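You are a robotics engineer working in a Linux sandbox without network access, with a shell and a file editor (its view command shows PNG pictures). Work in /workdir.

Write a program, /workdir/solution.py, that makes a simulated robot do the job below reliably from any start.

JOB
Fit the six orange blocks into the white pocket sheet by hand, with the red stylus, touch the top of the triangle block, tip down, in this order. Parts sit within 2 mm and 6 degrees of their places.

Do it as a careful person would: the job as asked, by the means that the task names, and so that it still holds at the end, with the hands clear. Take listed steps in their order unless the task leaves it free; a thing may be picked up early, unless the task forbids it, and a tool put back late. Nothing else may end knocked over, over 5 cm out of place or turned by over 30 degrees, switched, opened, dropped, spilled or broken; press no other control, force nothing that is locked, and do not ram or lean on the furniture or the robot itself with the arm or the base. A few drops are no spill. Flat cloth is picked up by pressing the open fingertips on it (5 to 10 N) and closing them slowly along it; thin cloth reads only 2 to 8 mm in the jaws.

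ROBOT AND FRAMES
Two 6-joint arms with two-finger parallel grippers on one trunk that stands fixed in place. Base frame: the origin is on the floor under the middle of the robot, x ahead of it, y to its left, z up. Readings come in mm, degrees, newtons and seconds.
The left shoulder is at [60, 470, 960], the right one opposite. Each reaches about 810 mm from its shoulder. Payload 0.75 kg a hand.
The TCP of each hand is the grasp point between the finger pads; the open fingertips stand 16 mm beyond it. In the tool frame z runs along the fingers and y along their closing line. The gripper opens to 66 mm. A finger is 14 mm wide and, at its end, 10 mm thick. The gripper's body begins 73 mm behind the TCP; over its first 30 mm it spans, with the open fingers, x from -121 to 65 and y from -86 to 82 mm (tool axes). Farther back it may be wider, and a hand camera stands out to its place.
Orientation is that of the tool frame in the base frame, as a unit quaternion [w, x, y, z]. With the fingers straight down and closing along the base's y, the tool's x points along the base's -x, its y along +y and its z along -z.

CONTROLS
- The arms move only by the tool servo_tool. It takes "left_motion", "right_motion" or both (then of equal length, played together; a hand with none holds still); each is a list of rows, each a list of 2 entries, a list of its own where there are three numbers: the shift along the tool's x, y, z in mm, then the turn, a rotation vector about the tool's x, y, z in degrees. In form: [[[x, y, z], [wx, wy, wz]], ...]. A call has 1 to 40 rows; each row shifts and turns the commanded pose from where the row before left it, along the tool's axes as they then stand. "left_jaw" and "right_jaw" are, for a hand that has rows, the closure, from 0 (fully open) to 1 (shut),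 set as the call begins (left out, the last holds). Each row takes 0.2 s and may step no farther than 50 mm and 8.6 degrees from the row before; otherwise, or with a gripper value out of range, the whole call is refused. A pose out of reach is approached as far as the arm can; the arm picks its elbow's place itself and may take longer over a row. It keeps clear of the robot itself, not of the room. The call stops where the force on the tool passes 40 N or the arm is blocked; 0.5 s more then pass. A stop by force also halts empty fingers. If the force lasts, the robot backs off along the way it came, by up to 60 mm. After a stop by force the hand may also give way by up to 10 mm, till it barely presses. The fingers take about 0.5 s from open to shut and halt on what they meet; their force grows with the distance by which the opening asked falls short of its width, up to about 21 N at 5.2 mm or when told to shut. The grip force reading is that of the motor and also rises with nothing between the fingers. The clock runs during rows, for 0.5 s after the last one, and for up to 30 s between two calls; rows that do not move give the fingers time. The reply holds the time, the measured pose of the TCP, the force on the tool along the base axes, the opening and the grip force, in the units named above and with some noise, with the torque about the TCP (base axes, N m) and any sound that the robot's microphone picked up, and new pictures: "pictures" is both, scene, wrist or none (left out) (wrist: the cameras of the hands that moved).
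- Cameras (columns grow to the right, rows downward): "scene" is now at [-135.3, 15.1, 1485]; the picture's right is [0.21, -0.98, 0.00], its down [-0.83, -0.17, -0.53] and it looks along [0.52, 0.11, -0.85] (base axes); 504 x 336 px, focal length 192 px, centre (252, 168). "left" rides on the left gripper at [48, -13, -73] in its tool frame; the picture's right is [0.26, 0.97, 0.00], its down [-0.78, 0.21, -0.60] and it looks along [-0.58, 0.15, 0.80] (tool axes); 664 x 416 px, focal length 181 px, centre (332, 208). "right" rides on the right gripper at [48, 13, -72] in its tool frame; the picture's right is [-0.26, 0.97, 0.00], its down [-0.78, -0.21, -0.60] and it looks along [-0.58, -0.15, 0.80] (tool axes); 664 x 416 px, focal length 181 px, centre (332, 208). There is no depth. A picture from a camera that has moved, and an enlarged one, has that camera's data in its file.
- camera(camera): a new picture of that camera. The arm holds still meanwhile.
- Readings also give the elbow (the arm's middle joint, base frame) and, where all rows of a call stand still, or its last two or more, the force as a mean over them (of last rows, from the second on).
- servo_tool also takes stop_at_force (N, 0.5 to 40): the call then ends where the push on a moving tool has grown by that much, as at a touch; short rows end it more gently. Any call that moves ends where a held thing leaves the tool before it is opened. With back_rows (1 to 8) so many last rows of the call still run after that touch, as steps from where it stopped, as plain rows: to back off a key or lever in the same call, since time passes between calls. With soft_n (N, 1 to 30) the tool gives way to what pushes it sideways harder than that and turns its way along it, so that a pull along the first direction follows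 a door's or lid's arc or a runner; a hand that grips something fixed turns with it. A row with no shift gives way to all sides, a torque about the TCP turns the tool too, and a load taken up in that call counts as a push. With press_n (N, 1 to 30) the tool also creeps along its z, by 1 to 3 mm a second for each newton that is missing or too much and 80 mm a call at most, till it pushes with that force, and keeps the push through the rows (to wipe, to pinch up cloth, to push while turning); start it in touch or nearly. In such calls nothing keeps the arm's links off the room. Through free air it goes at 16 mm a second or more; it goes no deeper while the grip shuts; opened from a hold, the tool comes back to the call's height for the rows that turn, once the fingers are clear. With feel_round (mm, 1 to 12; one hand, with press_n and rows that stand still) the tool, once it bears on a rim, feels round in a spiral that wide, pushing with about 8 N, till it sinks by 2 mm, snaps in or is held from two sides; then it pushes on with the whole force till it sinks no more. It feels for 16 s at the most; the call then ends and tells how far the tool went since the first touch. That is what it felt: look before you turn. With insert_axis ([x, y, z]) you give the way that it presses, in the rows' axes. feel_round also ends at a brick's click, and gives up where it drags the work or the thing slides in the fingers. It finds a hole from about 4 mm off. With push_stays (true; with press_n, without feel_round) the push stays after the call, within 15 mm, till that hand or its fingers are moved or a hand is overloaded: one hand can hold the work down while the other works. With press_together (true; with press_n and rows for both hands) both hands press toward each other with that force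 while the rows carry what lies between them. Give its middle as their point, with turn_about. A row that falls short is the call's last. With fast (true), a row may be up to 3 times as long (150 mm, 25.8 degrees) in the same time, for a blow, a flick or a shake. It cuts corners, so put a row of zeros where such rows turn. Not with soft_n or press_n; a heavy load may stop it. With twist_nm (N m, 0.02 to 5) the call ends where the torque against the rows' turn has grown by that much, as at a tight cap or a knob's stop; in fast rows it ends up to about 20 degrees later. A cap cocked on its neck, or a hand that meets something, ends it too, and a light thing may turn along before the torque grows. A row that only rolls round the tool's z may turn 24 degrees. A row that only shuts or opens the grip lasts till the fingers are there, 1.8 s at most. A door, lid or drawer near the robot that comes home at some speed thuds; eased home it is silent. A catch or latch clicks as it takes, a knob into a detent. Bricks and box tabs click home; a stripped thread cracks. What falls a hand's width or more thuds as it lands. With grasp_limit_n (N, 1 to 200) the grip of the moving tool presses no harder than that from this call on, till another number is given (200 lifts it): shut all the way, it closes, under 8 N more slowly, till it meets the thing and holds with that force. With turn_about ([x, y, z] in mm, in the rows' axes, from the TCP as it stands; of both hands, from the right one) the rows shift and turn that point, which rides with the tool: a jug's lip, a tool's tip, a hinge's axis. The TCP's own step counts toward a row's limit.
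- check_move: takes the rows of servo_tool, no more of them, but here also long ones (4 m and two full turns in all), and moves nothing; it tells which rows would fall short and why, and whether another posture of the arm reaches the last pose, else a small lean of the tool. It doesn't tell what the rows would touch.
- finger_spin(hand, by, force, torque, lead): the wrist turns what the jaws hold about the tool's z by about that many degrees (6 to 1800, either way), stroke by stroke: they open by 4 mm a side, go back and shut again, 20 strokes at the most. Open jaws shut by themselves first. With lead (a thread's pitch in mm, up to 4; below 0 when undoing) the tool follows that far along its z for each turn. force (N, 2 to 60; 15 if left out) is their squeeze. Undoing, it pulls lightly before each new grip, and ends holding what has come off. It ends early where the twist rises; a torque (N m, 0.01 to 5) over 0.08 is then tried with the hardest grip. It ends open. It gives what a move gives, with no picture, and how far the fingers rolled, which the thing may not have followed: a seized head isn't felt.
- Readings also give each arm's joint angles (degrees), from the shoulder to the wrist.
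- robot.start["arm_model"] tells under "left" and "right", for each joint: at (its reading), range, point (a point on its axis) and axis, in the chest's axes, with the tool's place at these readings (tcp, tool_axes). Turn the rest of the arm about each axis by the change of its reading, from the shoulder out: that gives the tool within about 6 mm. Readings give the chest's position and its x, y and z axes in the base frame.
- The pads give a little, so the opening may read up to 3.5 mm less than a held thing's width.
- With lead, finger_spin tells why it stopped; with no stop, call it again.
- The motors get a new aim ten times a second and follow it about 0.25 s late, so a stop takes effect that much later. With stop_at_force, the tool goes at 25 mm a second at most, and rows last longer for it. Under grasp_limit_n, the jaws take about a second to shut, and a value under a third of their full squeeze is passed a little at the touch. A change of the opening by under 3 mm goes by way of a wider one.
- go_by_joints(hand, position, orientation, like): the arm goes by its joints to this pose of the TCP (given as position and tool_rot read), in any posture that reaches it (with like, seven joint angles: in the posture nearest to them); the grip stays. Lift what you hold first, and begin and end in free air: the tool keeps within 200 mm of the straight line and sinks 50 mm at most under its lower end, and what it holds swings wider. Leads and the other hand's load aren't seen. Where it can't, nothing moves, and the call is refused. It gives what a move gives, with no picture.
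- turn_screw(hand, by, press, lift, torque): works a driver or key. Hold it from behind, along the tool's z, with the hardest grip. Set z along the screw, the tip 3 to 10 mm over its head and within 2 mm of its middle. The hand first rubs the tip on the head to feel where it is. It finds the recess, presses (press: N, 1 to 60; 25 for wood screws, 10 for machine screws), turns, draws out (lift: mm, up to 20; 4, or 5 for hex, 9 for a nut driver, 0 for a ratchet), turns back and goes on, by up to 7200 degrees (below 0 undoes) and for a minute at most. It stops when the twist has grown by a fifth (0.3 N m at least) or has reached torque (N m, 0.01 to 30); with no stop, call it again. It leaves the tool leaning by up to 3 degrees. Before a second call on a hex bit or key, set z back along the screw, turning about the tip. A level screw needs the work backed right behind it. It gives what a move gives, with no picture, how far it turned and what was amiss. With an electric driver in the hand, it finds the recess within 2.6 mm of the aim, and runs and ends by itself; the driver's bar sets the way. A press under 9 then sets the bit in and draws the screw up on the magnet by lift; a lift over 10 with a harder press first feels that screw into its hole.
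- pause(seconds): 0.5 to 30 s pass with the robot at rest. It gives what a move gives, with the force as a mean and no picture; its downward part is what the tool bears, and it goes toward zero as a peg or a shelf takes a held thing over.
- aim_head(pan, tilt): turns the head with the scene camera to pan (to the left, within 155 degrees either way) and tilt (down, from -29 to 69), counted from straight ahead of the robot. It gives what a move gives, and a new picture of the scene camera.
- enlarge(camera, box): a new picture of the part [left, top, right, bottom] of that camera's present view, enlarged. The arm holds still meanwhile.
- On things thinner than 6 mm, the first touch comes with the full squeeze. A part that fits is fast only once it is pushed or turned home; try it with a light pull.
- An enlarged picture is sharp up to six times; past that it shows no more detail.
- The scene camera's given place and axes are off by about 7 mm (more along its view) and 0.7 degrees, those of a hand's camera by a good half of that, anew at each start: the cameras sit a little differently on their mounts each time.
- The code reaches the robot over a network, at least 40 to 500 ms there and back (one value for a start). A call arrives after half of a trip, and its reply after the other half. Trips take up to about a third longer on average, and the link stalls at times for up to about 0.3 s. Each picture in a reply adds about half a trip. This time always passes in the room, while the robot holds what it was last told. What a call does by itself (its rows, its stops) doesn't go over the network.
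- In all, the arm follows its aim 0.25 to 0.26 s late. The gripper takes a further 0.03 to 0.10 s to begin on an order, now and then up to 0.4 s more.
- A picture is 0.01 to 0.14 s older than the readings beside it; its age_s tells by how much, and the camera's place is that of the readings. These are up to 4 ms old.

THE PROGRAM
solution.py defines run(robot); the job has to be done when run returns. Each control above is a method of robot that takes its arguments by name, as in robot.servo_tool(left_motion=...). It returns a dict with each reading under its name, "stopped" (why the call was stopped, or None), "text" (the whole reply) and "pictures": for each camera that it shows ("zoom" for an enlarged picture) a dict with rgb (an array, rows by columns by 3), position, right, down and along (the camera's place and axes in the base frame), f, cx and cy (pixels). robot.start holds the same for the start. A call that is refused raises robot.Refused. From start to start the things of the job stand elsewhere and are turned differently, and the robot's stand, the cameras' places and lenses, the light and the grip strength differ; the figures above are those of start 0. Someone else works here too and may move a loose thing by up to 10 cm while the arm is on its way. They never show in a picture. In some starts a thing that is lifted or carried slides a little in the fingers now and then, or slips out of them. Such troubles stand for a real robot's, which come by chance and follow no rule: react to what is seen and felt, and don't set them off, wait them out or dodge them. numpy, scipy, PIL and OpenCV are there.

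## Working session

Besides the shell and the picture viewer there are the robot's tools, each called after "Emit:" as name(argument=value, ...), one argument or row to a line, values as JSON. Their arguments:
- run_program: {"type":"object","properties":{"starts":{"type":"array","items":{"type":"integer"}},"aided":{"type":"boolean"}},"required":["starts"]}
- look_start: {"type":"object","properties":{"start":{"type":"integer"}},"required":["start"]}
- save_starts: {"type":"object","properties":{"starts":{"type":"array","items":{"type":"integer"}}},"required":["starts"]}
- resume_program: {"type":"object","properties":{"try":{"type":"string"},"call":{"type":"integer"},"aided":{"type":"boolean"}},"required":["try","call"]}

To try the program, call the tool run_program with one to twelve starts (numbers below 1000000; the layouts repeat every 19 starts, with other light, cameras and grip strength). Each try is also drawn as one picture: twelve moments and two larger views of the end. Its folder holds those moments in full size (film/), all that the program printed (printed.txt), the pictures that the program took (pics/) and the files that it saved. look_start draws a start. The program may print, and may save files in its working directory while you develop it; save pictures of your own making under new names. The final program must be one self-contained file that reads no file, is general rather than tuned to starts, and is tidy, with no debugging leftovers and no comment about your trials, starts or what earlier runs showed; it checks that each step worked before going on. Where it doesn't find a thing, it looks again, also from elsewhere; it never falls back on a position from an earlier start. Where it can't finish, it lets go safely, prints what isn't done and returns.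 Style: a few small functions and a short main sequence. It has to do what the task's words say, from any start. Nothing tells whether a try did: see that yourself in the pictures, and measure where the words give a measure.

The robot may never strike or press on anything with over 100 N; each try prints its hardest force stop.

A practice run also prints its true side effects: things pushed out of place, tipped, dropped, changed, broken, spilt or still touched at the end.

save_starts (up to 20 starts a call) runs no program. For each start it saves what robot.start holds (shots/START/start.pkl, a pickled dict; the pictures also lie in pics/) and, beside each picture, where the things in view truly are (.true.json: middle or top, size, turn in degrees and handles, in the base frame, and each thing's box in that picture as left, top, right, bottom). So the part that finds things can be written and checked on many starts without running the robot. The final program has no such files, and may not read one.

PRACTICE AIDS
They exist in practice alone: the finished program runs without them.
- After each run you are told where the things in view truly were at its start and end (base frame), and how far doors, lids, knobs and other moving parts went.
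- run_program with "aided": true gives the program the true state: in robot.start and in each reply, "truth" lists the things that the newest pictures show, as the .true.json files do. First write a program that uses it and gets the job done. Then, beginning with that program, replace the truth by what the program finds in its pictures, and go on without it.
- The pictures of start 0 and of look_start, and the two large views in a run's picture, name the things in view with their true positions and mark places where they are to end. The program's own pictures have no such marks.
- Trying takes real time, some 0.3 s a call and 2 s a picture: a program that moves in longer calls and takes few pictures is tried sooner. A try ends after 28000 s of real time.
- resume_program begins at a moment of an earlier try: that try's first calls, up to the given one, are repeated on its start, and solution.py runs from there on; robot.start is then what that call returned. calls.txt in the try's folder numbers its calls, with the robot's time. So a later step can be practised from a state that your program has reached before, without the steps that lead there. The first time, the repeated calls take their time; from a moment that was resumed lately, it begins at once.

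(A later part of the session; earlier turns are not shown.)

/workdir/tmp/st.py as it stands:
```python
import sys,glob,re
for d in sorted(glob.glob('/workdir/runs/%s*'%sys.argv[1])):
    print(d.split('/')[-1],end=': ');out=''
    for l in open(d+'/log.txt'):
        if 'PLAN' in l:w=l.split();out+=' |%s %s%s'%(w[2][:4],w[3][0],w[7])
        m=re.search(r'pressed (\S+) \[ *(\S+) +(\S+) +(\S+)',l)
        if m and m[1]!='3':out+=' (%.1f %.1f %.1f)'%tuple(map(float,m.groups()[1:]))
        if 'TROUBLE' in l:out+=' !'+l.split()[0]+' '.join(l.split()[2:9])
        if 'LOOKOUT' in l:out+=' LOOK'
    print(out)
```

Emit:
run_program(
  starts=[57,58,59,60,61,62,63,64,65,66,67,68],
)

```text
start 57: the program ran to its end; ended at 513 s after 298 calls; force stops 0; side effects: none; picture: runs/040_start57/film.png
truly, at the start (base frame, mm): square block middle [512.0, -99.0, 759.0], turned -34.0 degrees; triangle block middle [381.0, -107.0, 763.0], turned -105.0 degrees; semicircle block middle [393.0, 22.0, 763.0], turned -85.0 degrees; pentagon block middle [463.0, 13.0, 763.0], turned -102.0 degrees; diamond block middle [384.0, -42.0, 763.0], turned -13.0 degrees; trapezoid block middle [466.0, -209.0, 759.0], turned 134.0 degrees; red stylus middle [547.0, 34.0, 808.0], turned -83.0 degrees; block tray middle [418.0, -46.0, 754.0], turned -97.0 degrees; pocket sheet middle [455.0, 195.0, 756.0], turned -90.0 degrees; stylus stand middle [547.0, 34.0, 772.0], turned -83.0 degrees; right latch lever middle [621.0, 5.0, 822.0], turned to -0.0 degrees (shut 0.0, open 110.0); power switch middle [623.0, -73.0, 805.0], turned to 12.0 degrees (shut -12.0, open 12.0); right latch loop middle [621.0, 5.0, 809.0], turned to 0.0 degrees (shut 0.0, open 170.0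); stop button rim middle [689.0, -96.0, 854.0], turned to -0.0 degrees (shut 0.0, open 50.0); emergency stop button middle [689.0, -96.0, 854.0], slid to -0.0 (shut 0.0, open 4.0); carrying handle middle [619.0, 165.0, 789.0], turned to -0.0 degrees (shut 0.0, open 90.0)
truly, at the end (base frame, mm): square block middle [419.0, 266.0, 765.0], turned -123.0 degrees; triangle block middle [497.0, 198.0, 765.0], turned -66.0 degrees; semicircle block middle [492.0, 125.0, 765.0], turned -128.0 degrees; pentagon block middle [421.0, 124.0, 765.0], turned -142.0 degrees; diamond block middle [490.0, 266.0, 765.0], turned -38.0 degrees; trapezoid block middle [418.0, 196.0, 765.0], turned -62.0 degrees; red stylus middle [550.0, 35.0, 808.0], turned -83.0 degrees; left latch lever middle [621.0, 325.0, 822.0], turned to -0.0 degrees (shut 0.0, open 110.0); left latch loop middle [621.0, 325.0, 809.0], turned to 0.0 degrees (shut 0.0, open 170.0); pocket sheet middle [455.0, 195.0, 756.0], turned -90.0 degrees; touch pointer middle [635.0, -525.0, 755.0], turned -90.0 degrees
truly, parts that move: right latch lever turns from 0 (shut) to 110 (open) degrees: -0 at the start, -0 to -0 on the way, -0 at the end; power switch turns from -12 (shut) to 12 (open) degrees: 12 at the start, 12 to 12 on the way, 12 at the end; right latch loop turns from 0 (shut) to 170 (open) degrees: 0 at the start, 0 to 0 on the way, 0 at the end; stop button rim turns from 0 (shut) to 50 (open) degrees: -0 at the start, -0 to -0 on the way, -0 at the end; emergency stop button slides from 0 (shut) to 4 (open) mm: -0 at the start, -0 to -0 on the way, -0 at the end; carrying handle turns from 0 (shut) to 90 (open) degrees: -0 at the start, -0 to -0 on the way, -0 at the end; left latch lever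 turns from 0 (shut) to 110 (open) degrees: -0 at the start, -0 to -0 on the way, -0 at the end; left latch loop turns from 0 (shut) to 170 (open) degrees: 0 at the start, 0 to 0 on the way, 0 at the end
Done.
real time 667 s, calls 298, pictures 114

start 58: the program ran to its end; ended at 560 s after 352 calls; force stops 0; side effects: none; picture: runs/040_start58/film.png
truly, at the start (base frame, mm): square block middle [482.0, -48.0, 763.0], turned -90.0 degrees; triangle block middle [347.0, -161.0, 759.0], turned -136.0 degrees; semicircle block middle [421.0, 24.0, 763.0], turned -84.0 degrees; pentagon block middle [491.0, 16.0, 763.0], turned -101.0 degrees; diamond block middle [322.0, 22.0, 759.0], turned 108.0 degrees; trapezoid block middle [428.0, -208.0, 759.0], turned 16.0 degrees; red stylus middle [581.0, -42.0, 808.0], turned -100.0 degrees; block tray middle [448.0, -44.0, 754.0], turned -96.0 degrees; stylus stand middle [581.0, -42.0, 772.0], turned -100.0 degrees; power switch middle [623.0, -73.0, 805.0], turned to 12.0 degrees (shut -12.0, open 12.0); right latch lever middle [621.0, 5.0, 822.0], turned to -0.0 degrees (shut 0.0, open 110.0); pocket sheet middle [455.0, 195.0, 756.0], turned -90.0 degrees; right latch loop middle [621.0, 5.0, 809.0], turned to 0.0 degrees (shut 0.0, open 170.0); stop button rim middle [689.0, -96.0, 854.0], turned to -0.0 degrees (shut 0.0, open 50.0); emergency stop button middle [689.0, -96.0, 854.0], slid to -0.0 (shut 0.0, open 4.0); carrying handle middle [619.0, 165.0, 789.0], turned to -0.0 degrees (shut 0.0, open 90.0)
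truly, at the end (base frame, mm): square block middle [422.0, 267.0, 765.0], turned -34.0 degrees; triangle block middle [500.0, 198.0, 765.0], turned -66.0 degrees; semicircle block middle [494.0, 125.0, 765.0], turned -129.0 degrees; pentagon block middle [423.0, 127.0, 765.0], turned -70.0 degrees; diamond block middle [494.0, 266.0, 765.0], turned 141.0 degrees; trapezoid block middle [422.0, 196.0, 765.0], turned -62.0 degrees; red stylus middle [583.0, -40.0, 808.0], turned -102.0 degrees; left latch lever middle [621.0, 325.0, 822.0], turned to -0.0 degrees (shut 0.0, open 110.0); pocket sheet middle [458.0, 196.0, 756.0], turned -90.0 degrees; touch pointer middle [635.0, -525.0, 755.0], turned -90.0 degrees
truly, parts that move: power switch turns from -12 (shut) to 12 (open) degrees: 12 at the start, 12 to 12 on the way, 12 at the end; right latch lever turns from 0 (shut) to 110 (open) degrees: -0 at the start, -0 to -0 on the way, -0 at the end; right latch loop turns from 0 (shut) to 170 (open) degrees: 0 at the start, 0 to 0 on the way, 0 at the end; stop button rim turns from 0 (shut) to 50 (open) degrees: -0 at the start, -0 to -0 on the way, -0 at the end; emergency stop button slides from 0 (shut) to 4 (open) mm: -0 at the start, -0 to -0 on the way, -0 at the end; carrying handle turns from 0 (shut) to 90 (open) degrees: -0 at the start, -0 to -0 on the way, -0 at the end; left latch lever turns from 0 (shut) to 110 (open) degrees: -0 at the start, -0 to -0 on the way, -0 at the end; left latch loop turns from 0 (shut) to 170 (open) degrees: 0 at the start, 0 to 0 on the way, 0 at the end
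Done.
real time 725 s, calls 352, pictures 135

start 59: the program ran to its end; ended at 541 s after 332 calls; force stops 0; side effects: none; picture: runs/040_start59/film.png
truly, at the start (base frame, mm): square block middle [471.0, -141.0, 763.0], turned -85.0 degrees; triangle block middle [331.0, -167.0, 759.0], turned 167.0 degrees; semicircle block middle [324.0, -94.0, 759.0], turned 96.0 degrees; pentagon block middle [473.0, -77.0, 763.0], turned -96.0 degrees; diamond block middle [401.0, -140.0, 763.0], turned -7.0 degrees; trapezoid block middle [446.0, -207.0, 763.0], turned 9.0 degrees; red stylus middle [559.0, -64.0, 808.0], turned -101.0 degrees; pocket sheet middle [455.0, 95.0, 756.0], turned -90.0 degrees; block tray middle [436.0, -140.0, 754.0], turned -91.0 degrees; left latch lever middle [621.0, 225.0, 822.0], turned to -0.0 degrees (shut 0.0, open 110.0); carrying handle middle [619.0, 65.0, 789.0], turned to -0.0 degrees (shut 0.0, open 90.0); left latch loop middle [621.0, 225.0, 809.0], turned to 0.0 degrees (shut 0.0, open 170.0); stylus stand middle [559.0, -64.0, 772.0], turned -101.0 degrees; right latch lever middle [621.0, -95.0, 822.0], turned to -0.0 degrees (shut 0.0, open 110.0); right latch loop middle [621.0, -95.0, 809.0], turned to 0.0 degrees (shut 0.0, open 170.0); power switch middle [623.0, -173.0, 805.0], turned to 12.0 degrees (shut -12.0, open 12.0)
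truly, at the end (base frame, mm): square block middle [420.0, 167.0, 765.0], turned -33.0 degrees; triangle block middle [498.0, 99.0, 765.0], turned -66.0 degrees; semicircle block middle [493.0, 26.0, 765.0], turned -128.0 degrees; pentagon block middle [422.0, 28.0, 765.0], turned -70.0 degrees; diamond block middle [492.0, 167.0, 765.0], turned -38.0 degrees; trapezoid block middle [420.0, 97.0, 765.0], turned -62.0 degrees; red stylus middle [557.0, -62.0, 808.0], turned -107.0 degrees
truly, parts that move: left latch lever turns from 0 (shut) to 110 (open) degrees: -0 at the start, -0 to -0 on the way, -0 at the end; carrying handle turns from 0 (shut) to 90 (open) degrees: -0 at the start, -0 to -0 on the way, -0 at the end; left latch loop turns from 0 (shut) to 170 (open) degrees: 0 at the start, 0 to 0 on the way, 0 at the end; right latch lever turns from 0 (shut) to 110 (open) degrees: -0 at the start, -0 to -0 on the way, -0 at the end; right latch loop turns from 0 (shut) to 170 (open) degrees: 0 at the start, 0 to 0 on the way, 0 at the end; power switch turns from -12 (shut) to 12 (open) degrees: 12 at the start, 12 to 12 on the way, 12 at the end; stop button rim turns from 0 (shut) to 50 (open) degrees: -0 at the start, -0 to -0 on the way, -0 at the end; emergency stop button slides from 0 (shut) to 4 (open) mm: -0 at the start, -0 to -0 on the way, -0 at the end
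Trouble: the left arm fell short: stopped in row 1 (left hand): the held thing left the tool; the commanded pose is now the measured one
Done.
real time 693 s, calls 332, pictures 122

start 60: the program ran to its end; ended at 522 s after 326 calls; force stops 0; side effects: none; picture: runs/040_start60/film.png
truly, at the start (base frame, mm): square block middle [418.0, -111.0, 763.0], turned -85.0 degrees; triangle block middle [274.0, -245.0, 759.0], turned 153.0 degrees; semicircle block middle [343.0, -61.0, 763.0], turned -164.0 degrees; pentagon block middle [422.0, -47.0, 763.0], turned -96.0 degrees; diamond block middle [348.0, -110.0, 763.0], turned -7.0 degrees; trapezoid block middle [369.0, -229.0, 759.0], turned -41.0 degrees; red stylus middle [503.0, -24.0, 808.0], turned -84.0 degrees; block tray middle [383.0, -110.0, 754.0], turned -91.0 degrees; power switch middle [573.0, -123.0, 805.0], turned to 12.0 degrees (shut -12.0, open 12.0); right latch lever middle [571.0, -45.0, 822.0], turned to -0.0 degrees (shut 0.0, open 110.0); stylus stand middle [504.0, -24.0, 772.0], turned -84.0 degrees; right latch loop middle [571.0, -45.0, 809.0], turned to 0.0 degrees (shut 0.0, open 170.0); pocket sheet middle [405.0, 145.0, 756.0], turned -90.0 degrees; stop button rim middle [639.0, -146.0, 854.0], turned to -0.0 degrees (shut 0.0, open 50.0); emergency stop button middle [639.0, -146.0, 854.0], slid to -0.0 (shut 0.0, open 4.0); carrying handle middle [569.0, 115.0, 789.0], turned to -0.0 degrees (shut 0.0, open 90.0)
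truly, at the end (base frame, mm): square block middle [369.0, 215.0, 765.0], turned 57.0 degrees; triangle block middle [441.0, 139.0, 765.0], turned 174.0 degrees; semicircle block middle [442.0, 74.0, 765.0], turned -128.0 degrees; pentagon block middle [370.0, 76.0, 765.0], turned -70.0 degrees; diamond block middle [441.0, 215.0, 765.0], turned -38.0 degrees; trapezoid block middle [369.0, 145.0, 765.0], turned -62.0 degrees; red stylus middle [503.0, -23.0, 808.0], turned -81.0 degrees; left latch lever middle [571.0, 275.0, 822.0], turned to -0.0 degrees (shut 0.0, open 110.0); touch pointer middle [585.0, -575.0, 755.0], turned -90.0 degrees; save key middle [636.0, -421.0, 776.0], slid to -0.0 (shut 0.0, open 3.0); calibrate key middle [636.0, -387.0, 776.0], slid to -0.0 (shut 0.0, open 3.0); memory stick middle [644.0, -473.0, 754.0], turned -82.0 degrees; vision keypad middle [650.0, -370.0, 762.0], turned -90.0 degrees; pocket sheet middle [405.0, 145.0, 756.0], turned -90.0 degrees; block tray middle [383.0, -110.0, 754.0], turned -91.0 degrees
truly, parts that move: power switch turns from -12 (shut) to 12 (open) degrees: 12 at the start, 12 to 12 on the way, 12 at the end; right latch lever turns from 0 (shut) to 110 (open) degrees: -0 at the start, -0 to -0 on the way, -0 at the end; right latch loop turns from 0 (shut) to 170 (open) degrees: 0 at the start, 0 to 0 on the way, 0 at the end; stop button rim turns from 0 (shut) to 50 (open) degrees: -0 at the start, -0 to -0 on the way, -0 at the end; emergency stop button slides from 0 (shut) to 4 (open) mm: -0 at the start, -0 to -0 on the way, -0 at the end; carrying handle turns from 0 (shut) to 90 (open) degrees: -0 at the start, -0 to -0 on the way, -0 at the end; left latch lever turns from 0 (shut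) to 110 (open) degrees: -0 at the start, -0 to -0 on the way, -0 at the end; calibrate key slides from 0 (shut) to 3 (open) mm: -0 at the start, -0 to -0 on the way, -0 at the end
Done.
real time 696 s, calls 326, pictures 128

start 61: the program ran to its end; ended at 575 s after 312 calls; force stops 0; side effects: none; picture: runs/040_start61/film.png
truly, at the start (base frame, mm): square block middle [428.0, -189.0, 759.0], turned 106.0 degrees; triangle block middle [333.0, -313.0, 759.0], turned -33.0 degrees; semicircle block middle [228.0, -117.0, 759.0], turned -88.0 degrees; pentagon block middle [371.0, -103.0, 763.0], turned 97.0 degrees; diamond block middle [295.0, -145.0, 763.0], turned -6.0 degrees; trapezoid block middle [365.0, -209.0, 763.0], turned -104.0 degrees; red stylus middle [466.0, -119.0, 808.0], turned -92.0 degrees; pocket sheet middle [355.0, 95.0, 756.0], turned -90.0 degrees; carrying handle middle [519.0, 65.0, 789.0], turned to -0.0 degrees (shut 0.0, open 90.0); power switch middle [523.0, -173.0, 805.0], turned to 12.0 degrees (shut -12.0, open 12.0); stop button rim middle [589.0, -196.0, 854.0], turned to -0.0 degrees (shut 0.0, open 50.0); emergency stop button middle [589.0, -196.0, 854.0], slid to -0.0 (shut 0.0, open 4.0); block tray middle [330.0, -145.0, 754.0], turned -90.0 degrees; left latch lever middle [521.0, 225.0, 822.0], turned to -0.0 degrees (shut 0.0, open 110.0); right latch lever middle [521.0, -95.0, 822.0], turned to -0.0 degrees (shut 0.0, open 110.0); left latch loop middle [521.0, 225.0, 809.0], turned to 0.0 degrees (shut 0.0, open 170.0)
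truly, at the end (base frame, mm): square block middle [319.0, 165.0, 765.0], turned 147.0 degrees; triangle block middle [396.0, 98.0, 765.0], turned -66.0 degrees; semicircle block middle [393.0, 25.0, 765.0], turned -128.0 degrees; pentagon block middle [318.0, 23.0, 765.0], turned 146.0 degrees; diamond block middle [391.0, 165.0, 765.0], turned 142.0 degrees; trapezoid block middle [319.0, 95.0, 765.0], turned -62.0 degrees; red stylus middle [464.0, -118.0, 808.0], turned -91.0 degrees; save key middle [586.0, -471.0, 776.0], slid to -0.0 (shut 0.0, open 3.0); left latch lever middle [521.0, 225.0, 822.0], turned to -0.0 degrees (shut 0.0, open 110.0); left latch loop middle [521.0, 225.0, 809.0], turned to 0.0 degrees (shut 0.0, open 170.0); touch pointer middle [535.0, -625.0, 755.0], turned -90.0 degrees; vision keypad middle [600.0, -420.0, 762.0], turned -90.0 degrees; memory stick middle [594.0, -523.0, 754.0], turned -82.0 degrees; keypad cord middle [582.0, -300.0, 760.0]; stop button rim middle [589.0, -196.0, 854.0], turned to -0.0 degrees (shut 0.0, open 50.0); emergency stop button middle [589.0, -196.0, 854.0], slid to -0.0 (shut 0.0, open 4.0)
truly, parts that move: carrying handle turns from 0 (shut) to 90 (open) degrees: -0 at the start, -0 to -0 on the way, -0 at the end; power switch turns from -12 (shut) to 12 (open) degrees: 12 at the start, 12 to 12 on the way, 12 at the end; stop button rim turns from 0 (shut) to 50 (open) degrees: -0 at the start, -0 to -0 on the way, -0 at the end; emergency stop button slides from 0 (shut) to 4 (open) mm: -0 at the start, -0 to -0 on the way, -0 at the end; left latch lever turns from 0 (shut) to 110 (open) degrees: -0 at the start, -0 to -0 on the way, -0 at the end; right latch lever turns from 0 (shut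) to 110 (open) degrees: -0 at the start, -0 to -0 on the way, -0 at the end; left latch loop turns from 0 (shut) to 170 (open) degrees: 0 at the start, 0 to 0 on the way, 0 at the end; capture key slides from 0 (shut) to 3 (open) mm: -0 at the start, -0 to -0 on the way, -0 at the end
Trouble: the trapezoid block is not where it was seen
Done.
real time 744 s, calls 312, pictures 130

start 62: the program ran to its end; ended at 638 s after 338 calls; force stops 0; side effects: none; picture: runs/040_start62/film.png
truly, at the start (base frame, mm): square block middle [446.0, -95.0, 763.0], turned -88.0 degrees; triangle block middle [515.0, -235.0, 759.0], turned 89.0 degrees; semicircle block middle [364.0, -11.0, 763.0], turned -73.0 degrees; pentagon block middle [452.0, -32.0, 763.0], turned -99.0 degrees; diamond block middle [376.0, -91.0, 763.0], turned -10.0 degrees; trapezoid block middle [562.0, -142.0, 759.0], turned 172.0 degrees; red stylus middle [575.0, -42.0, 808.0], turned -89.0 degrees; block tray middle [411.0, -93.0, 754.0], turned -94.0 degrees; pocket sheet middle [455.0, 145.0, 756.0], turned -90.0 degrees; power switch middle [623.0, -123.0, 805.0], turned to 12.0 degrees (shut -12.0, open 12.0); right latch lever middle [621.0, -45.0, 822.0], turned to -0.0 degrees (shut 0.0, open 110.0); stylus stand middle [575.0, -42.0, 772.0], turned -89.0 degrees; carrying handle middle [619.0, 115.0, 789.0], turned to -0.0 degrees (shut 0.0, open 90.0); right latch loop middle [621.0, -45.0, 809.0], turned to 0.0 degrees (shut 0.0, open 170.0); left latch lever middle [621.0, 275.0, 822.0], turned to -0.0 degrees (shut 0.0, open 110.0); left latch loop middle [621.0, 275.0, 809.0], turned to 0.0 degrees (shut 0.0, open 170.0)
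truly, at the end (base frame, mm): square block middle [422.0, 214.0, 765.0], turned -33.0 degrees; triangle block middle [492.0, 138.0, 765.0], turned 174.0 degrees; semicircle block middle [494.0, 72.0, 765.0], turned -128.0 degrees; pentagon block middle [423.0, 75.0, 765.0], turned -70.0 degrees; diamond block middle [494.0, 214.0, 765.0], turned -38.0 degrees; trapezoid block middle [422.0, 144.0, 765.0], turned -62.0 degrees; red stylus middle [575.0, -41.0, 808.0], turned -91.0 degrees; left latch lever middle [621.0, 275.0, 822.0], turned to -0.0 degrees (shut 0.0, open 110.0); left latch loop middle [621.0, 275.0, 809.0], turned to 0.0 degrees (shut 0.0, open 170.0); touch pointer middle [635.0, -575.0, 755.0], turned -90.0 degrees; save key middle [686.0, -421.0, 776.0], slid to -0.0 (shut 0.0, open 3.0); pocket sheet middle [457.0, 144.0, 756.0], turned -90.0 degrees
truly, parts that move: power switch turns from -12 (shut) to 12 (open) degrees: 12 at the start, 12 to 12 on the way, 12 at the end; right latch lever turns from 0 (shut) to 110 (open) degrees: -0 at the start, -0 to -0 on the way, -0 at the end; carrying handle turns from 0 (shut) to 90 (open) degrees: -0 at the start, -0 to -0 on the way, -0 at the end; right latch loop turns from 0 (shut) to 170 (open) degrees: 0 at the start, 0 to 0 on the way, 0 at the end; left latch lever turns from 0 (shut) to 110 (open) degrees: -0 at the start, -0 to -0 on the way, -0 at the end; left latch loop turns from 0 (shut) to 170 (open) degrees: 0 at the start, 0 to 0 on the way, 0 at the end; stop button rim turns from 0 (shut) to 50 (open) degrees: -0 at the start, -0 to -0 on the way, -0 at the end; emergency stop button slides from 0 (shut) to 4 (open) mm: -0 at the start, -0 to -0 on the way, -0 at the end
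Trouble: the triangle block is not where it was seen
Done.
real time 757 s, calls 338, pictures 133

start 63: the program ran to its end; ended at 501 s after 309 calls; force stops 0; side effects: none; picture: runs/040_start63/film.png
truly, at the start (base frame, mm): square block middle [451.0, -95.0, 763.0], turned -108.0 degrees; triangle block middle [405.0, -157.0, 763.0], turned -99.0 degrees; semicircle block middle [403.0, -28.0, 763.0], turned -79.0 degrees; pentagon block middle [473.0, -30.0, 763.0], turned -96.0 degrees; diamond block middle [338.0, -69.0, 759.0], turned -129.0 degrees; trapezoid block middle [528.0, -239.0, 759.0], turned -143.0 degrees; red stylus middle [579.0, -82.0, 808.0], turned -88.0 degrees; pocket sheet middle [455.0, 145.0, 756.0], turned -90.0 degrees; block tray middle [435.0, -93.0, 754.0], turned -91.0 degrees; power switch middle [623.0, -123.0, 805.0], turned to 12.0 degrees (shut -12.0, open 12.0); stylus stand middle [579.0, -82.0, 772.0], turned -88.0 degrees; right latch lever middle [621.0, -45.0, 822.0], turned to -0.0 degrees (shut 0.0, open 110.0); stop button rim middle [689.0, -146.0, 854.0], turned to -0.0 degrees (shut 0.0, open 50.0); emergency stop button middle [689.0, -146.0, 854.0], slid to -0.0 (shut 0.0, open 4.0); carrying handle middle [619.0, 115.0, 789.0], turned to -0.0 degrees (shut 0.0, open 90.0); left latch lever middle [621.0, 275.0, 822.0], turned to -0.0 degrees (shut 0.0, open 110.0)
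truly, at the end (base frame, mm): square block middle [419.0, 216.0, 765.0], turned -33.0 degrees; triangle block middle [497.0, 148.0, 765.0], turned -66.0 degrees; semicircle block middle [491.0, 74.0, 765.0], turned -128.0 degrees; pentagon block middle [420.0, 76.0, 765.0], turned -70.0 degrees; diamond block middle [490.0, 216.0, 765.0], turned -38.0 degrees; trapezoid block middle [418.0, 146.0, 765.0], turned -62.0 degrees; red stylus middle [578.0, -77.0, 808.0], turned -84.0 degrees; left latch lever middle [621.0, 275.0, 822.0], turned to -0.0 degrees (shut 0.0, open 110.0); left latch loop middle [621.0, 275.0, 809.0], turned to 0.0 degrees (shut 0.0, open 170.0); touch pointer middle [635.0, -575.0, 755.0], turned -90.0 degrees; pocket sheet middle [455.0, 145.0, 756.0], turned -90.0 degrees
truly, parts that move: power switch turns from -12 (shut) to 12 (open) degrees: 12 at the start, 12 to 12 on the way, 12 at the end; right latch lever turns from 0 (shut) to 110 (open) degrees: -0 at the start, -0 to -0 on the way, -0 at the end; stop button rim turns from 0 (shut) to 50 (open) degrees: -0 at the start, -0 to -0 on the way, -0 at the end; emergency stop button slides from 0 (shut) to 4 (open) mm: -0 at the start, -0 to -0 on the way, -0 at the end; carrying handle turns from 0 (shut) to 90 (open) degrees: -0 at the start, -0 to -0 on the way, -0 at the end; left latch lever turns from 0 (shut) to 110 (open) degrees: -0 at the start, -0 to -0 on the way, -0 at the end; capture key slides from 0 (shut) to 3 (open) mm: -0 at the start, -0 to -0 on the way, -0 at the end; left latch loop turns from 0 (shut) to 170 (open) degrees: 0 at the start, 0 to 0 on the way, 0 at the end
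Done.
real time 677 s, calls 309, pictures 126

start 64: the program ran to its end; ended at 477 s after 298 calls; force stops 0; side effects: none; picture: runs/040_start64/film.png
truly, at the start (base frame, mm): square block middle [415.0, -45.0, 763.0], turned -84.0 degrees; triangle block middle [273.0, -14.0, 759.0], turned 29.0 degrees; semicircle block middle [346.0, 19.0, 763.0], turned -78.0 degrees; pentagon block middle [417.0, 19.0, 763.0], turned -95.0 degrees; diamond block middle [345.0, -45.0, 763.0], turned -6.0 degrees; trapezoid block middle [403.0, -213.0, 759.0], turned -138.0 degrees; red stylus middle [524.0, -29.0, 808.0], turned -90.0 degrees; block tray middle [380.0, -45.0, 754.0], turned -90.0 degrees; power switch middle [573.0, -73.0, 805.0], turned to 12.0 degrees (shut -12.0, open 12.0); stop button rim middle [639.0, -96.0, 854.0], turned to -0.0 degrees (shut 0.0, open 50.0); emergency stop button middle [639.0, -96.0, 854.0], slid to -0.0 (shut 0.0, open 4.0); stylus stand middle [524.0, -29.0, 772.0], turned -90.0 degrees; right latch lever middle [571.0, 5.0, 822.0], turned to -0.0 degrees (shut 0.0, open 110.0); pocket sheet middle [405.0, 195.0, 756.0], turned -90.0 degrees; keypad cord middle [632.0, -200.0, 760.0]; capture key middle [636.0, -269.0, 776.0], slid to -0.0 (shut 0.0, open 3.0)
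truly, at the end (base frame, mm): square block middle [373.0, 260.0, 765.0], turned 57.0 degrees; triangle block middle [441.0, 194.0, 765.0], turned 54.0 degrees; semicircle block middle [448.0, 119.0, 765.0], turned -128.0 degrees; pentagon block middle [377.0, 121.0, 765.0], turned -70.0 degrees; diamond block middle [446.0, 260.0, 765.0], turned -37.0 degrees; trapezoid block middle [374.0, 190.0, 765.0], turned -62.0 degrees; red stylus middle [525.0, -27.0, 808.0], turned -94.0 degrees; left latch lever middle [571.0, 325.0, 822.0], turned to -0.0 degrees (shut 0.0, open 110.0); left latch loop middle [571.0, 325.0, 809.0], turned to 0.0 degrees (shut 0.0, open 170.0); touch pointer middle [585.0, -525.0, 755.0], turned -90.0 degrees; pocket sheet middle [410.0, 190.0, 756.0], turned -90.0 degrees; memory stick middle [644.0, -423.0, 754.0], turned -82.0 degrees; vision keypad middle [650.0, -320.0, 762.0], turned -90.0 degrees
truly, parts that move: power switch turns from -12 (shut) to 12 (open) degrees: 12 at the start, 12 to 12 on the way, 12 at the end; stop button rim turns from 0 (shut) to 50 (open) degrees: -0 at the start, -0 to -0 on the way, -0 at the end; emergency stop button slides from 0 (shut) to 4 (open) mm: -0 at the start, -0 to -0 on the way, -0 at the end; right latch lever turns from 0 (shut) to 110 (open) degrees: -0 at the start, -0 to -0 on the way, -0 at the end; capture key slides from 0 (shut) to 3 (open) mm: -0 at the start, -0 to -0 on the way, -0 at the end; teach key slides from 0 (shut) to 3 (open) mm: -0 at the start, -0 to -0 on the way, -0 at the end; left latch lever turns from 0 (shut) to 110 (open) degrees: -0 at the start, -0 to -0 on the way, -0 at the end; left latch loop turns from 0 (shut) to 170 (open) degrees: 0 at the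 start, 0 to 0 on the way, 0 at the end
Trouble: the diamond block is not where it was seen
Done.
real time 654 s, calls 298, pictures 120

start 65: the program ran to its end; ended at 570 s after 298 calls; force stops 0; side effects: none; picture: runs/040_start65/film.png
truly, at the start (base frame, mm): square block middle [321.0, 15.0, 763.0], turned -80.0 degrees; triangle block middle [250.0, -174.0, 759.0], turned -49.0 degrees; semicircle block middle [249.0, 74.0, 763.0], turned -74.0 degrees; pentagon block middle [319.0, 78.0, 763.0], turned -91.0 degrees; diamond block middle [252.0, 10.0, 763.0], turned -2.0 degrees; trapezoid block middle [397.0, -153.0, 759.0], turned 7.0 degrees; red stylus middle [426.0, 5.0, 808.0], turned -81.0 degrees; left latch lever middle [471.0, 375.0, 822.0], turned to -0.0 degrees (shut 0.0, open 110.0); left latch loop middle [471.0, 375.0, 809.0], turned to 0.0 degrees (shut 0.0, open 170.0); carrying handle middle [469.0, 215.0, 789.0], turned to -0.0 degrees (shut 0.0, open 90.0); pocket sheet middle [305.0, 245.0, 756.0], turned -90.0 degrees; right latch lever middle [471.0, 55.0, 822.0], turned to -0.0 degrees (shut 0.0, open 110.0); block tray middle [286.0, 12.0, 754.0], turned -86.0 degrees; barrel plug middle [674.0, 372.0, 841.0], turned -93.0 degrees; right latch loop middle [471.0, 55.0, 809.0], turned to 0.0 degrees (shut 0.0, open 170.0); power switch middle [473.0, -23.0, 805.0], turned to 12.0 degrees (shut -12.0, open 12.0)
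truly, at the end (base frame, mm): square block middle [270.0, 315.0, 765.0], turned -33.0 degrees; triangle block middle [342.0, 239.0, 765.0], turned 174.0 degrees; semicircle block middle [343.0, 174.0, 765.0], turned -128.0 degrees; pentagon block middle [272.0, 176.0, 765.0], turned -70.0 degrees; diamond block middle [342.0, 315.0, 765.0], turned -38.0 degrees; trapezoid block middle [270.0, 245.0, 765.0], turned -62.0 degrees; red stylus middle [426.0, 7.0, 808.0], turned -82.0 degrees; left latch lever middle [471.0, 375.0, 822.0], turned to -0.0 degrees (shut 0.0, open 110.0); left latch loop middle [471.0, 375.0, 809.0], turned to 0.0 degrees (shut 0.0, open 170.0); touch pointer middle [485.0, -475.0, 755.0], turned -90.0 degrees; pocket sheet middle [306.0, 245.0, 756.0], turned -90.0 degrees; memory stick middle [544.0, -373.0, 754.0], turned -82.0 degrees; carrying handle middle [469.0, 215.0, 789.0], turned to -0.0 degrees (shut 0.0, open 90.0); vision keypad middle [550.0, -270.0, 762.0], turned -90.0 degrees; red supply lead middle [685.0, 427.0, 859.0]; wooden shape board middle [600.0, -600.0, 755.0], turned -90.0 degrees
truly, parts that move: left latch lever turns from 0 (shut) to 110 (open) degrees: -0 at the start, -0 to -0 on the way, -0 at the end; left latch loop turns from 0 (shut) to 170 (open) degrees: 0 at the start, 0 to 0 on the way, 0 at the end; carrying handle turns from 0 (shut) to 90 (open) degrees: -0 at the start, -0 to -0 on the way, -0 at the end; right latch lever turns from 0 (shut) to 110 (open) degrees: -0 at the start, -0 to -0 on the way, -0 at the end; right latch loop turns from 0 (shut) to 170 (open) degrees: 0 at the start, 0 to 0 on the way, 0 at the end; power switch turns from -12 (shut) to 12 (open) degrees: 12 at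 the start, 12 to 12 on the way, 12 at the end; stop button rim turns from 0 (shut) to 50 (open) degrees: -0 at the start, -0 to -0 on the way, -0 at the end; emergency stop button slides from 0 (shut) to 4 (open) mm: -0 at the start, -0 to -0 on the way, -0 at the end
Done.
real time 715 s, calls 298, pictures 127

start 66: the program ran to its end; ended at 549 s after 335 calls; force stops 0; side effects: none; picture: runs/040_start66/film.png
truly, at the start (base frame, mm): square block middle [465.0, -95.0, 763.0], turned -84.0 degrees; triangle block middle [359.0, -254.0, 759.0], turned 97.0 degrees; semicircle block middle [398.0, -45.0, 763.0], turned 95.0 degrees; pentagon block middle [467.0, -31.0, 763.0], turned -95.0 degrees; diamond block middle [340.0, -113.0, 759.0], turned -124.0 degrees; trapezoid block middle [584.0, -141.0, 759.0], turned 119.0 degrees; red stylus middle [558.0, -52.0, 808.0], turned -89.0 degrees; block tray middle [430.0, -95.0, 754.0], turned -90.0 degrees; power switch middle [623.0, -123.0, 805.0], turned to 12.0 degrees (shut -12.0, open 12.0); stylus stand middle [558.0, -52.0, 772.0], turned -89.0 degrees; right latch lever middle [621.0, -45.0, 822.0], turned to -0.0 degrees (shut 0.0, open 110.0); stop button rim middle [689.0, -146.0, 854.0], turned to -0.0 degrees (shut 0.0, open 50.0); emergency stop button middle [689.0, -146.0, 854.0], slid to -0.0 (shut 0.0, open 4.0); right latch loop middle [621.0, -45.0, 809.0], turned to 0.0 degrees (shut 0.0, open 170.0); pocket sheet middle [455.0, 145.0, 756.0], turned -90.0 degrees; keypad cord middle [682.0, -250.0, 760.0]
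truly, at the end (base frame, mm): square block middle [419.0, 215.0, 765.0], turned -123.0 degrees; triangle block middle [491.0, 140.0, 765.0], turned 174.0 degrees; semicircle block middle [493.0, 75.0, 765.0], turned -127.0 degrees; pentagon block middle [422.0, 77.0, 765.0], turned -70.0 degrees; diamond block middle [490.0, 216.0, 765.0], turned -38.0 degrees; trapezoid block middle [419.0, 145.0, 765.0], turned -62.0 degrees; red stylus middle [556.0, -52.0, 808.0], turned -92.0 degrees; left latch lever middle [621.0, 275.0, 822.0], turned to -0.0 degrees (shut 0.0, open 110.0); touch pointer middle [635.0, -575.0, 755.0], turned -90.0 degrees
truly, parts that move: power switch turns from -12 (shut) to 12 (open) degrees: 12 at the start, 12 to 12 on the way, 12 at the end; right latch lever turns from 0 (shut) to 110 (open) degrees: -0 at the start, -0 to -0 on the way, -0 at the end; stop button rim turns from 0 (shut) to 50 (open) degrees: -0 at the start, -0 to -0 on the way, -0 at the end; emergency stop button slides from 0 (shut) to 4 (open) mm: -0 at the start, -0 to -0 on the way, -0 at the end; right latch loop turns from 0 (shut) to 170 (open) degrees: 0 at the start, 0 to 0 on the way, 0 at the end; left latch lever turns from 0 (shut) to 110 (open) degrees: -0 at the start, -0 to -0 on the way, -0 at the end; left latch loop turns from 0 (shut) to 170 (open) degrees: 0 at the start, 0 to 0 on the way, 0 at the end; carrying handle turns from 0 (shut) to 90 (open) degrees: -0 at the start, -0 to -0 on the way, -0 at the end
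Done.
real time 749 s, calls 335, pictures 141

start 67: the program ran to its end; ended at 634 s after 353 calls; force stops 0; side effects: none; picture: runs/040_start67/film.png
truly, at the start (base frame, mm): square block middle [343.0, -83.0, 763.0], turned -82.0 degrees; triangle block middle [266.0, -272.0, 759.0], turned 46.0 degrees; semicircle block middle [272.0, -22.0, 763.0], turned -76.0 degrees; pentagon block middle [342.0, -19.0, 763.0], turned -93.0 degrees; diamond block middle [253.0, -137.0, 763.0], turned 79.0 degrees; trapezoid block middle [432.0, -195.0, 759.0], turned 128.0 degrees; red stylus middle [478.0, -82.0, 808.0], turned -93.0 degrees; block tray middle [308.0, -85.0, 754.0], turned -88.0 degrees; pocket sheet middle [355.0, 145.0, 756.0], turned -90.0 degrees; power switch middle [523.0, -123.0, 805.0], turned to 12.0 degrees (shut -12.0, open 12.0); right latch lever middle [521.0, -45.0, 822.0], turned to -0.0 degrees (shut 0.0, open 110.0); stop button rim middle [589.0, -146.0, 854.0], turned to -0.0 degrees (shut 0.0, open 50.0); emergency stop button middle [589.0, -146.0, 854.0], slid to -0.0 (shut 0.0, open 4.0); stylus stand middle [478.0, -82.0, 772.0], turned -93.0 degrees; carrying handle middle [519.0, 115.0, 789.0], turned to -0.0 degrees (shut 0.0, open 90.0); left latch lever middle [521.0, 275.0, 822.0], turned to -0.0 degrees (shut 0.0, open 110.0)
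truly, at the end (base frame, mm): square block middle [320.0, 215.0, 765.0], turned -123.0 degrees; triangle block middle [387.0, 149.0, 765.0], turned 54.0 degrees; semicircle block middle [392.0, 74.0, 765.0], turned -128.0 degrees; pentagon block middle [321.0, 77.0, 765.0], turned -70.0 degrees; diamond block middle [391.0, 216.0, 765.0], turned 142.0 degrees; trapezoid block middle [319.0, 146.0, 765.0], turned -62.0 degrees; red stylus middle [480.0, -83.0, 808.0], turned -97.0 degrees; left latch lever middle [521.0, 275.0, 822.0], turned to -0.0 degrees (shut 0.0, open 110.0); left latch loop middle [521.0, 275.0, 809.0], turned to 0.0 degrees (shut 0.0, open 170.0); touch pointer middle [535.0, -575.0, 755.0], turned -90.0 degrees; save key middle [586.0, -421.0, 776.0], slid to -0.0 (shut 0.0, open 3.0); memory stick middle [594.0, -473.0, 754.0], turned -82.0 degrees; vision keypad middle [600.0, -370.0, 762.0], turned -90.0 degrees; pocket sheet middle [355.0, 146.0, 756.0], turned -90.0 degrees; keypad cord middle [582.0, -250.0, 760.0]
truly, parts that move: power switch turns from -12 (shut) to 12 (open) degrees: 12 at the start, 12 to 12 on the way, 12 at the end; right latch lever turns from 0 (shut) to 110 (open) degrees: -0 at the start, -0 to -0 on the way, -0 at the end; stop button rim turns from 0 (shut) to 50 (open) degrees: -0 at the start, -0 to -0 on the way, -0 at the end; emergency stop button slides from 0 (shut) to 4 (open) mm: -0 at the start, -0 to -0 on the way, -0 at the end; carrying handle turns from 0 (shut) to 90 (open) degrees: -0 at the start, -0 to -0 on the way, -0 at the end; left latch lever turns from 0 (shut) to 110 (open) degrees: -0 at the start, -0 to -0 on the way, -0 at the end; left latch loop turns from 0 (shut) to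 170 (open) degrees: 0 at the start, 0 to 0 on the way, 0 at the end; calibrate key slides from 0 (shut) to 3 (open) mm: -0 at the start, -0 to -0 on the way, -0 at the end
Done.
real time 766 s, calls 353, pictures 136

start 68: the program ran to its end; ended at 566 s after 332 calls; force stops 0; side effects: none; picture: runs/040_start68/film.png
truly, at the start (base frame, mm): square block middle [465.0, -95.0, 763.0], turned -84.0 degrees; triangle block middle [431.0, -276.0, 759.0], turned -35.0 degrees; semicircle block middle [329.0, -20.0, 759.0], turned -7.0 degrees; pentagon block middle [467.0, -31.0, 763.0], turned -95.0 degrees; diamond block middle [395.0, -95.0, 763.0], turned -6.0 degrees; trapezoid block middle [542.0, -256.0, 759.0], turned -144.0 degrees; red stylus middle [569.0, -49.0, 808.0], turned -77.0 degrees; block tray middle [430.0, -95.0, 754.0], turned -90.0 degrees; pocket sheet middle [455.0, 145.0, 756.0], turned -90.0 degrees; power switch middle [623.0, -123.0, 805.0], turned to 12.0 degrees (shut -12.0, open 12.0); right latch lever middle [621.0, -45.0, 822.0], turned to -0.0 degrees (shut 0.0, open 110.0); stylus stand middle [569.0, -49.0, 772.0], turned -77.0 degrees; stop button rim middle [689.0, -146.0, 854.0], turned to -0.0 degrees (shut 0.0, open 50.0); emergency stop button middle [689.0, -146.0, 854.0], slid to -0.0 (shut 0.0, open 4.0)
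truly, at the end (base frame, mm): square block middle [416.0, 210.0, 765.0], turned -123.0 degrees; triangle block middle [484.0, 144.0, 765.0], turned 54.0 degrees; semicircle block middle [491.0, 70.0, 765.0], turned -127.0 degrees; pentagon block middle [419.0, 71.0, 765.0], turned -69.0 degrees; diamond block middle [488.0, 211.0, 765.0], turned -37.0 degrees; trapezoid block middle [417.0, 140.0, 765.0], turned -62.0 degrees; red stylus middle [570.0, -47.0, 808.0], turned -73.0 degrees; left latch lever middle [621.0, 275.0, 822.0], turned to -0.0 degrees (shut 0.0, open 110.0); touch pointer middle [635.0, -575.0, 755.0], turned -90.0 degrees
truly, parts that move: power switch turns from -12 (shut) to 12 (open) degrees: 12 at the start, 12 to 12 on the way, 12 at the end; right latch lever turns from 0 (shut) to 110 (open) degrees: -0 at the start, -0 to -0 on the way, -0 at the end; stop button rim turns from 0 (shut) to 50 (open) degrees: -0 at the start, -0 to -0 on the way, -0 at the end; emergency stop button slides from 0 (shut) to 4 (open) mm: -0 at the start, -0 to -0 on the way, -0 at the end; left latch lever turns from 0 (shut) to 110 (open) degrees: -0 at the start, -0 to -0 on the way, -0 at the end; carrying handle turns from 0 (shut) to 90 (open) degrees: -0 at the start, -0 to -0 on the way, -0 at the end; right latch loop turns from 0 (shut) to 170 (open) degrees: 0 at the start, 0 to 0 on the way, 0 at the end; left latch loop turns from 0 (shut) to 170 (open) degrees: 0 at the start, 0 to 0 on the way, 0 at the end
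Trouble: the left arm fell short: stopped in row 4 (left hand): the held thing left the tool; the commanded pose is now the measured one
Done.
real time 715 s, calls 332, pictures 127
```

```bash
cd /workdir; python3 tmp/st.py 040; grep -h "pressed 7\|pressed 10\|pressed 13" runs/040*/log.txt
```

```text
040_start57:  |semi l0 (-3.7 1.3 5.2) (1.0 0.1 -0.5) |diam l8 (-0.0 0.6 -0.9) |pent l8 (0.7 -0.9 -0.7) |tria l24 (1.0 -0.4 -0.5) |trap r0 |trap l0 (-0.6 0.1 -1.0) |squa r8 |squa l0 (0.5 -0.2 -0.4) |styl l32 (0.9 -0.4 -0.4) (0.2 1.2 -1.6) (2.1 0.3 3.6)
040_start58:  |diam l0 (-0.7 0.2 -1.2) |semi l0 (-0.4 -0.1 3.7) (-0.2 1.6 6.0) (0.2 -1.0 -0.9) |pent l16 (0.1 -0.2 -0.4) |tria r0 |tria l8 (0.7 -0.4 -0.8) |trap r0 |trap l8 (3.2 3.4 5.5) (-0.2 -0.0 -0.6) |squa r8 |squa l8 (-0.0 -0.1 -0.1) |styl l44 (0.3 -3.7 -0.7) (-0.2 1.1 -1.1) (1.9 1.2 0.8)
040_start59:  |pent r8 (0.3 -0.4 -0.7) |trap r24 (-0.0 1.7 1.7) |semi r24 (-1.0 0.3 -0.3) |tria r8 |tria l0 (-1.0 0.2 -0.6) |diam r8 |diam l0 ![233]the left arm fell short: stopped in |squa r16 |squa l0 (0.5 -0.2 -0.8) |styl r40 (2.6 1.4 -0.4) (-0.2 0.4 -0.3) (0.0 0.6 0.5)
040_start60:  |pent r16 (1.7 0.1 3.2) (1.4 0.5 4.1) |diam l24 (-0.3 -1.0 -0.8) |semi r24 (-0.7 0.3 0.6) |tria r0 |tria l8 (1.0 -0.2 -0.5) |squa r0 |squa l8 (0.9 -0.7 -0.9) |trap r16 |trap l8 (-0.1 -0.2 -0.9) |styl l32 (1.1 -2.0 -1.6) (1.0 -0.1 0.5) (1.1 0.7 0.4)
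040_start61:  |pent r0 (0.0 -0.2 -1.0) |trap r8 ![67]the trapezoid block is not where it |trap r8 (0.8 -0.0 -0.8) |tria r24 (0.3 0.1 1.1) |semi r8 (-2.2 0.5 3.1) (-1.6 -0.4 2.5) |diam r0 |diam l0 (-0.1 -0.3 -1.3) |squa r0 |squa l0 (0.7 -0.1 -0.7) |styl r32 (1.1 1.9 -1.6) (-1.7 0.7 -1.0) (-1.7 1.0 0.5)
040_start62:  |semi l0 (-0.5 -1.2 -0.5) |pent l16 (0.1 -2.1 3.5) (0.6 0.3 -1.0) |diam l16 (0.1 -0.2 -0.6) |tria r0 |tria l8 ![151]the triangle block is not where it |tria l16 (0.9 -1.0 -0.7) |squa r0 |squa l8 (0.7 -0.9 -0.6) |trap r16 |trap l8 (-0.1 0.2 -0.5) |styl l44 (0.5 0.5 -1.4) (1.1 0.2 1.3) (0.9 0.4 -0.1)
040_start63:  |semi l8 (-0.6 0.7 -0.7) |pent l16 (0.4 -0.4 -1.2) |diam l8 (0.2 -1.4 -0.8) |tria r0 |tria l8 (0.0 -0.7 -1.1) |squa r0 |squa l8 (-0.5 -1.1 -0.2) |trap r0 |trap l8 (0.5 1.2 -0.6) |styl r52 (1.8 1.2 -0.5) (-0.7 -0.6 -2.2) (1.1 1.2 0.3)
040_start64:  |pent l0 (0.1 -0.0 -0.9) |tria l0 (0.4 0.3 -0.9) |semi l0 (-1.1 2.7 6.8) (-0.6 1.2 4.8) (-0.5 1.6 5.0) (-0.8 0.8 4.5) |diam l8 ![139]the diamond block is not where it |diam l0 (-0.8 -0.3 -0.6) |squa l16 (-0.7 1.3 -0.3) |trap r0 |trap l0 (-0.2 0.5 -1.0) |styl l32 (0.9 -2.6 -1.2) (1.0 1.0 0.5) (0.3 0.3 2.2)
040_start65:  |pent l0 (0.2 -0.6 -0.9) |squa l0 (-0.2 -0.6 -0.7) |diam l0 (-0.5 0.5 3.2) (0.3 0.9 -0.6) |semi l0 (-0.2 0.0 4.5) (-0.7 -0.0 3.8) |trap r0 |trap l0 (0.5 0.1 -0.6) |tria r0 |tria l0 (-0.2 -0.9 -0.8) |styl l28 (3.2 0.5 -1.6) (1.1 1.3 -0.2) (1.4 0.4 0.8)
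040_start66:  |pent l16 (0.9 -1.4 -0.5) |semi l8 (-0.3 -0.1 -0.8) |tria r0 |tria l8 (0.5 0.5 -0.9) |squa r0 |squa l8 (-0.7 -0.1 -0.6) |diam r24 |diam l0 (0.1 -0.2 -0.6) |trap r40 |trap l0 (-0.0 0.5 -0.7) |styl l44 (0.4 0.1 -1.4) (0.3 1.3 0.1) (1.6 0.5 0.7)
040_start67:  |pent l0 (1.7 1.2 -0.7) |semi l0 (-0.8 0.7 4.5) (-1.1 -1.1 -0.2) |squa l16 (-0.1 1.3 -0.3) |tria r0 |tria l0 (-0.4 -0.7 3.7) (0.7 0.1 -0.2) |trap r0 |trap l0 (-1.3 1.3 4.7) (-0.5 0.3 -1.1) |diam r0 |diam l0 (0.8 0.3 -0.8) |styl l36 (0.6 -1.7 -1.4) (0.0 -0.2 -1.1) (1.0 -1.4 1.9)
040_start68:  |semi l0 (-1.3 1.1 0.2) |pent l16 ![85]the left arm fell short: stopped in |diam l24 (0.1 -0.6 -1.1) |trap r0 |trap l8 (-0.2 0.8 -0.8) |tria r0 |tria l8 (0.8 -0.5 -0.9) |squa r0 |squa l8 (0.5 -0.3 -0.7) |styl l44 (2.2 -0.5 -2.6) (3.0 -1.0 -2.6) (1.8 1.8 0.2) (1.3 2.2 -2.0)
[277]   pressed 7 [ 0.94 -0.44 -0.37 -0.63 -0.24  0.05]
[327]   pressed 7 [ 0.34 -3.68 -0.69 -0.97 -0.34 -0.2 ]
[311]   pressed 7 [ 2.59  1.44 -0.42 -0.1  -0.88 -0.05]
[306]   pressed 7 [ 1.13 -1.98 -1.6  -0.51 -0.35 -0.08]
[293]   pressed 7 [ 1.09  1.92 -1.55  0.34 -0.44  0.04]
[317]   pressed 7 [ 0.46  0.49 -1.39 -0.13 -0.25 -0.01]
[290]   pressed 7 [ 1.83  1.17 -0.48 -0.22 -0.3   0.04]
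[277]   pressed 7 [ 0.94 -2.62 -1.16 -0.33  0.03 -0.03]
[278]   pressed 7 [ 3.21  0.45 -1.61 -0.43 -0.75  0.71]
[315]   pressed 7 [ 0.42  0.08 -1.37 -0.15 -0.15  0.06]
[332]   pressed 7 [ 0.63 -1.66 -1.35 -0.47 -0.19 -0.04]
[311]   pressed 7 [ 2.19 -0.48 -2.62 -0.64 -0.2   0.31]
[312]   pressed 10 [ 2.99 -1.02 -2.59 -0.88 -0.46  0.43]
```

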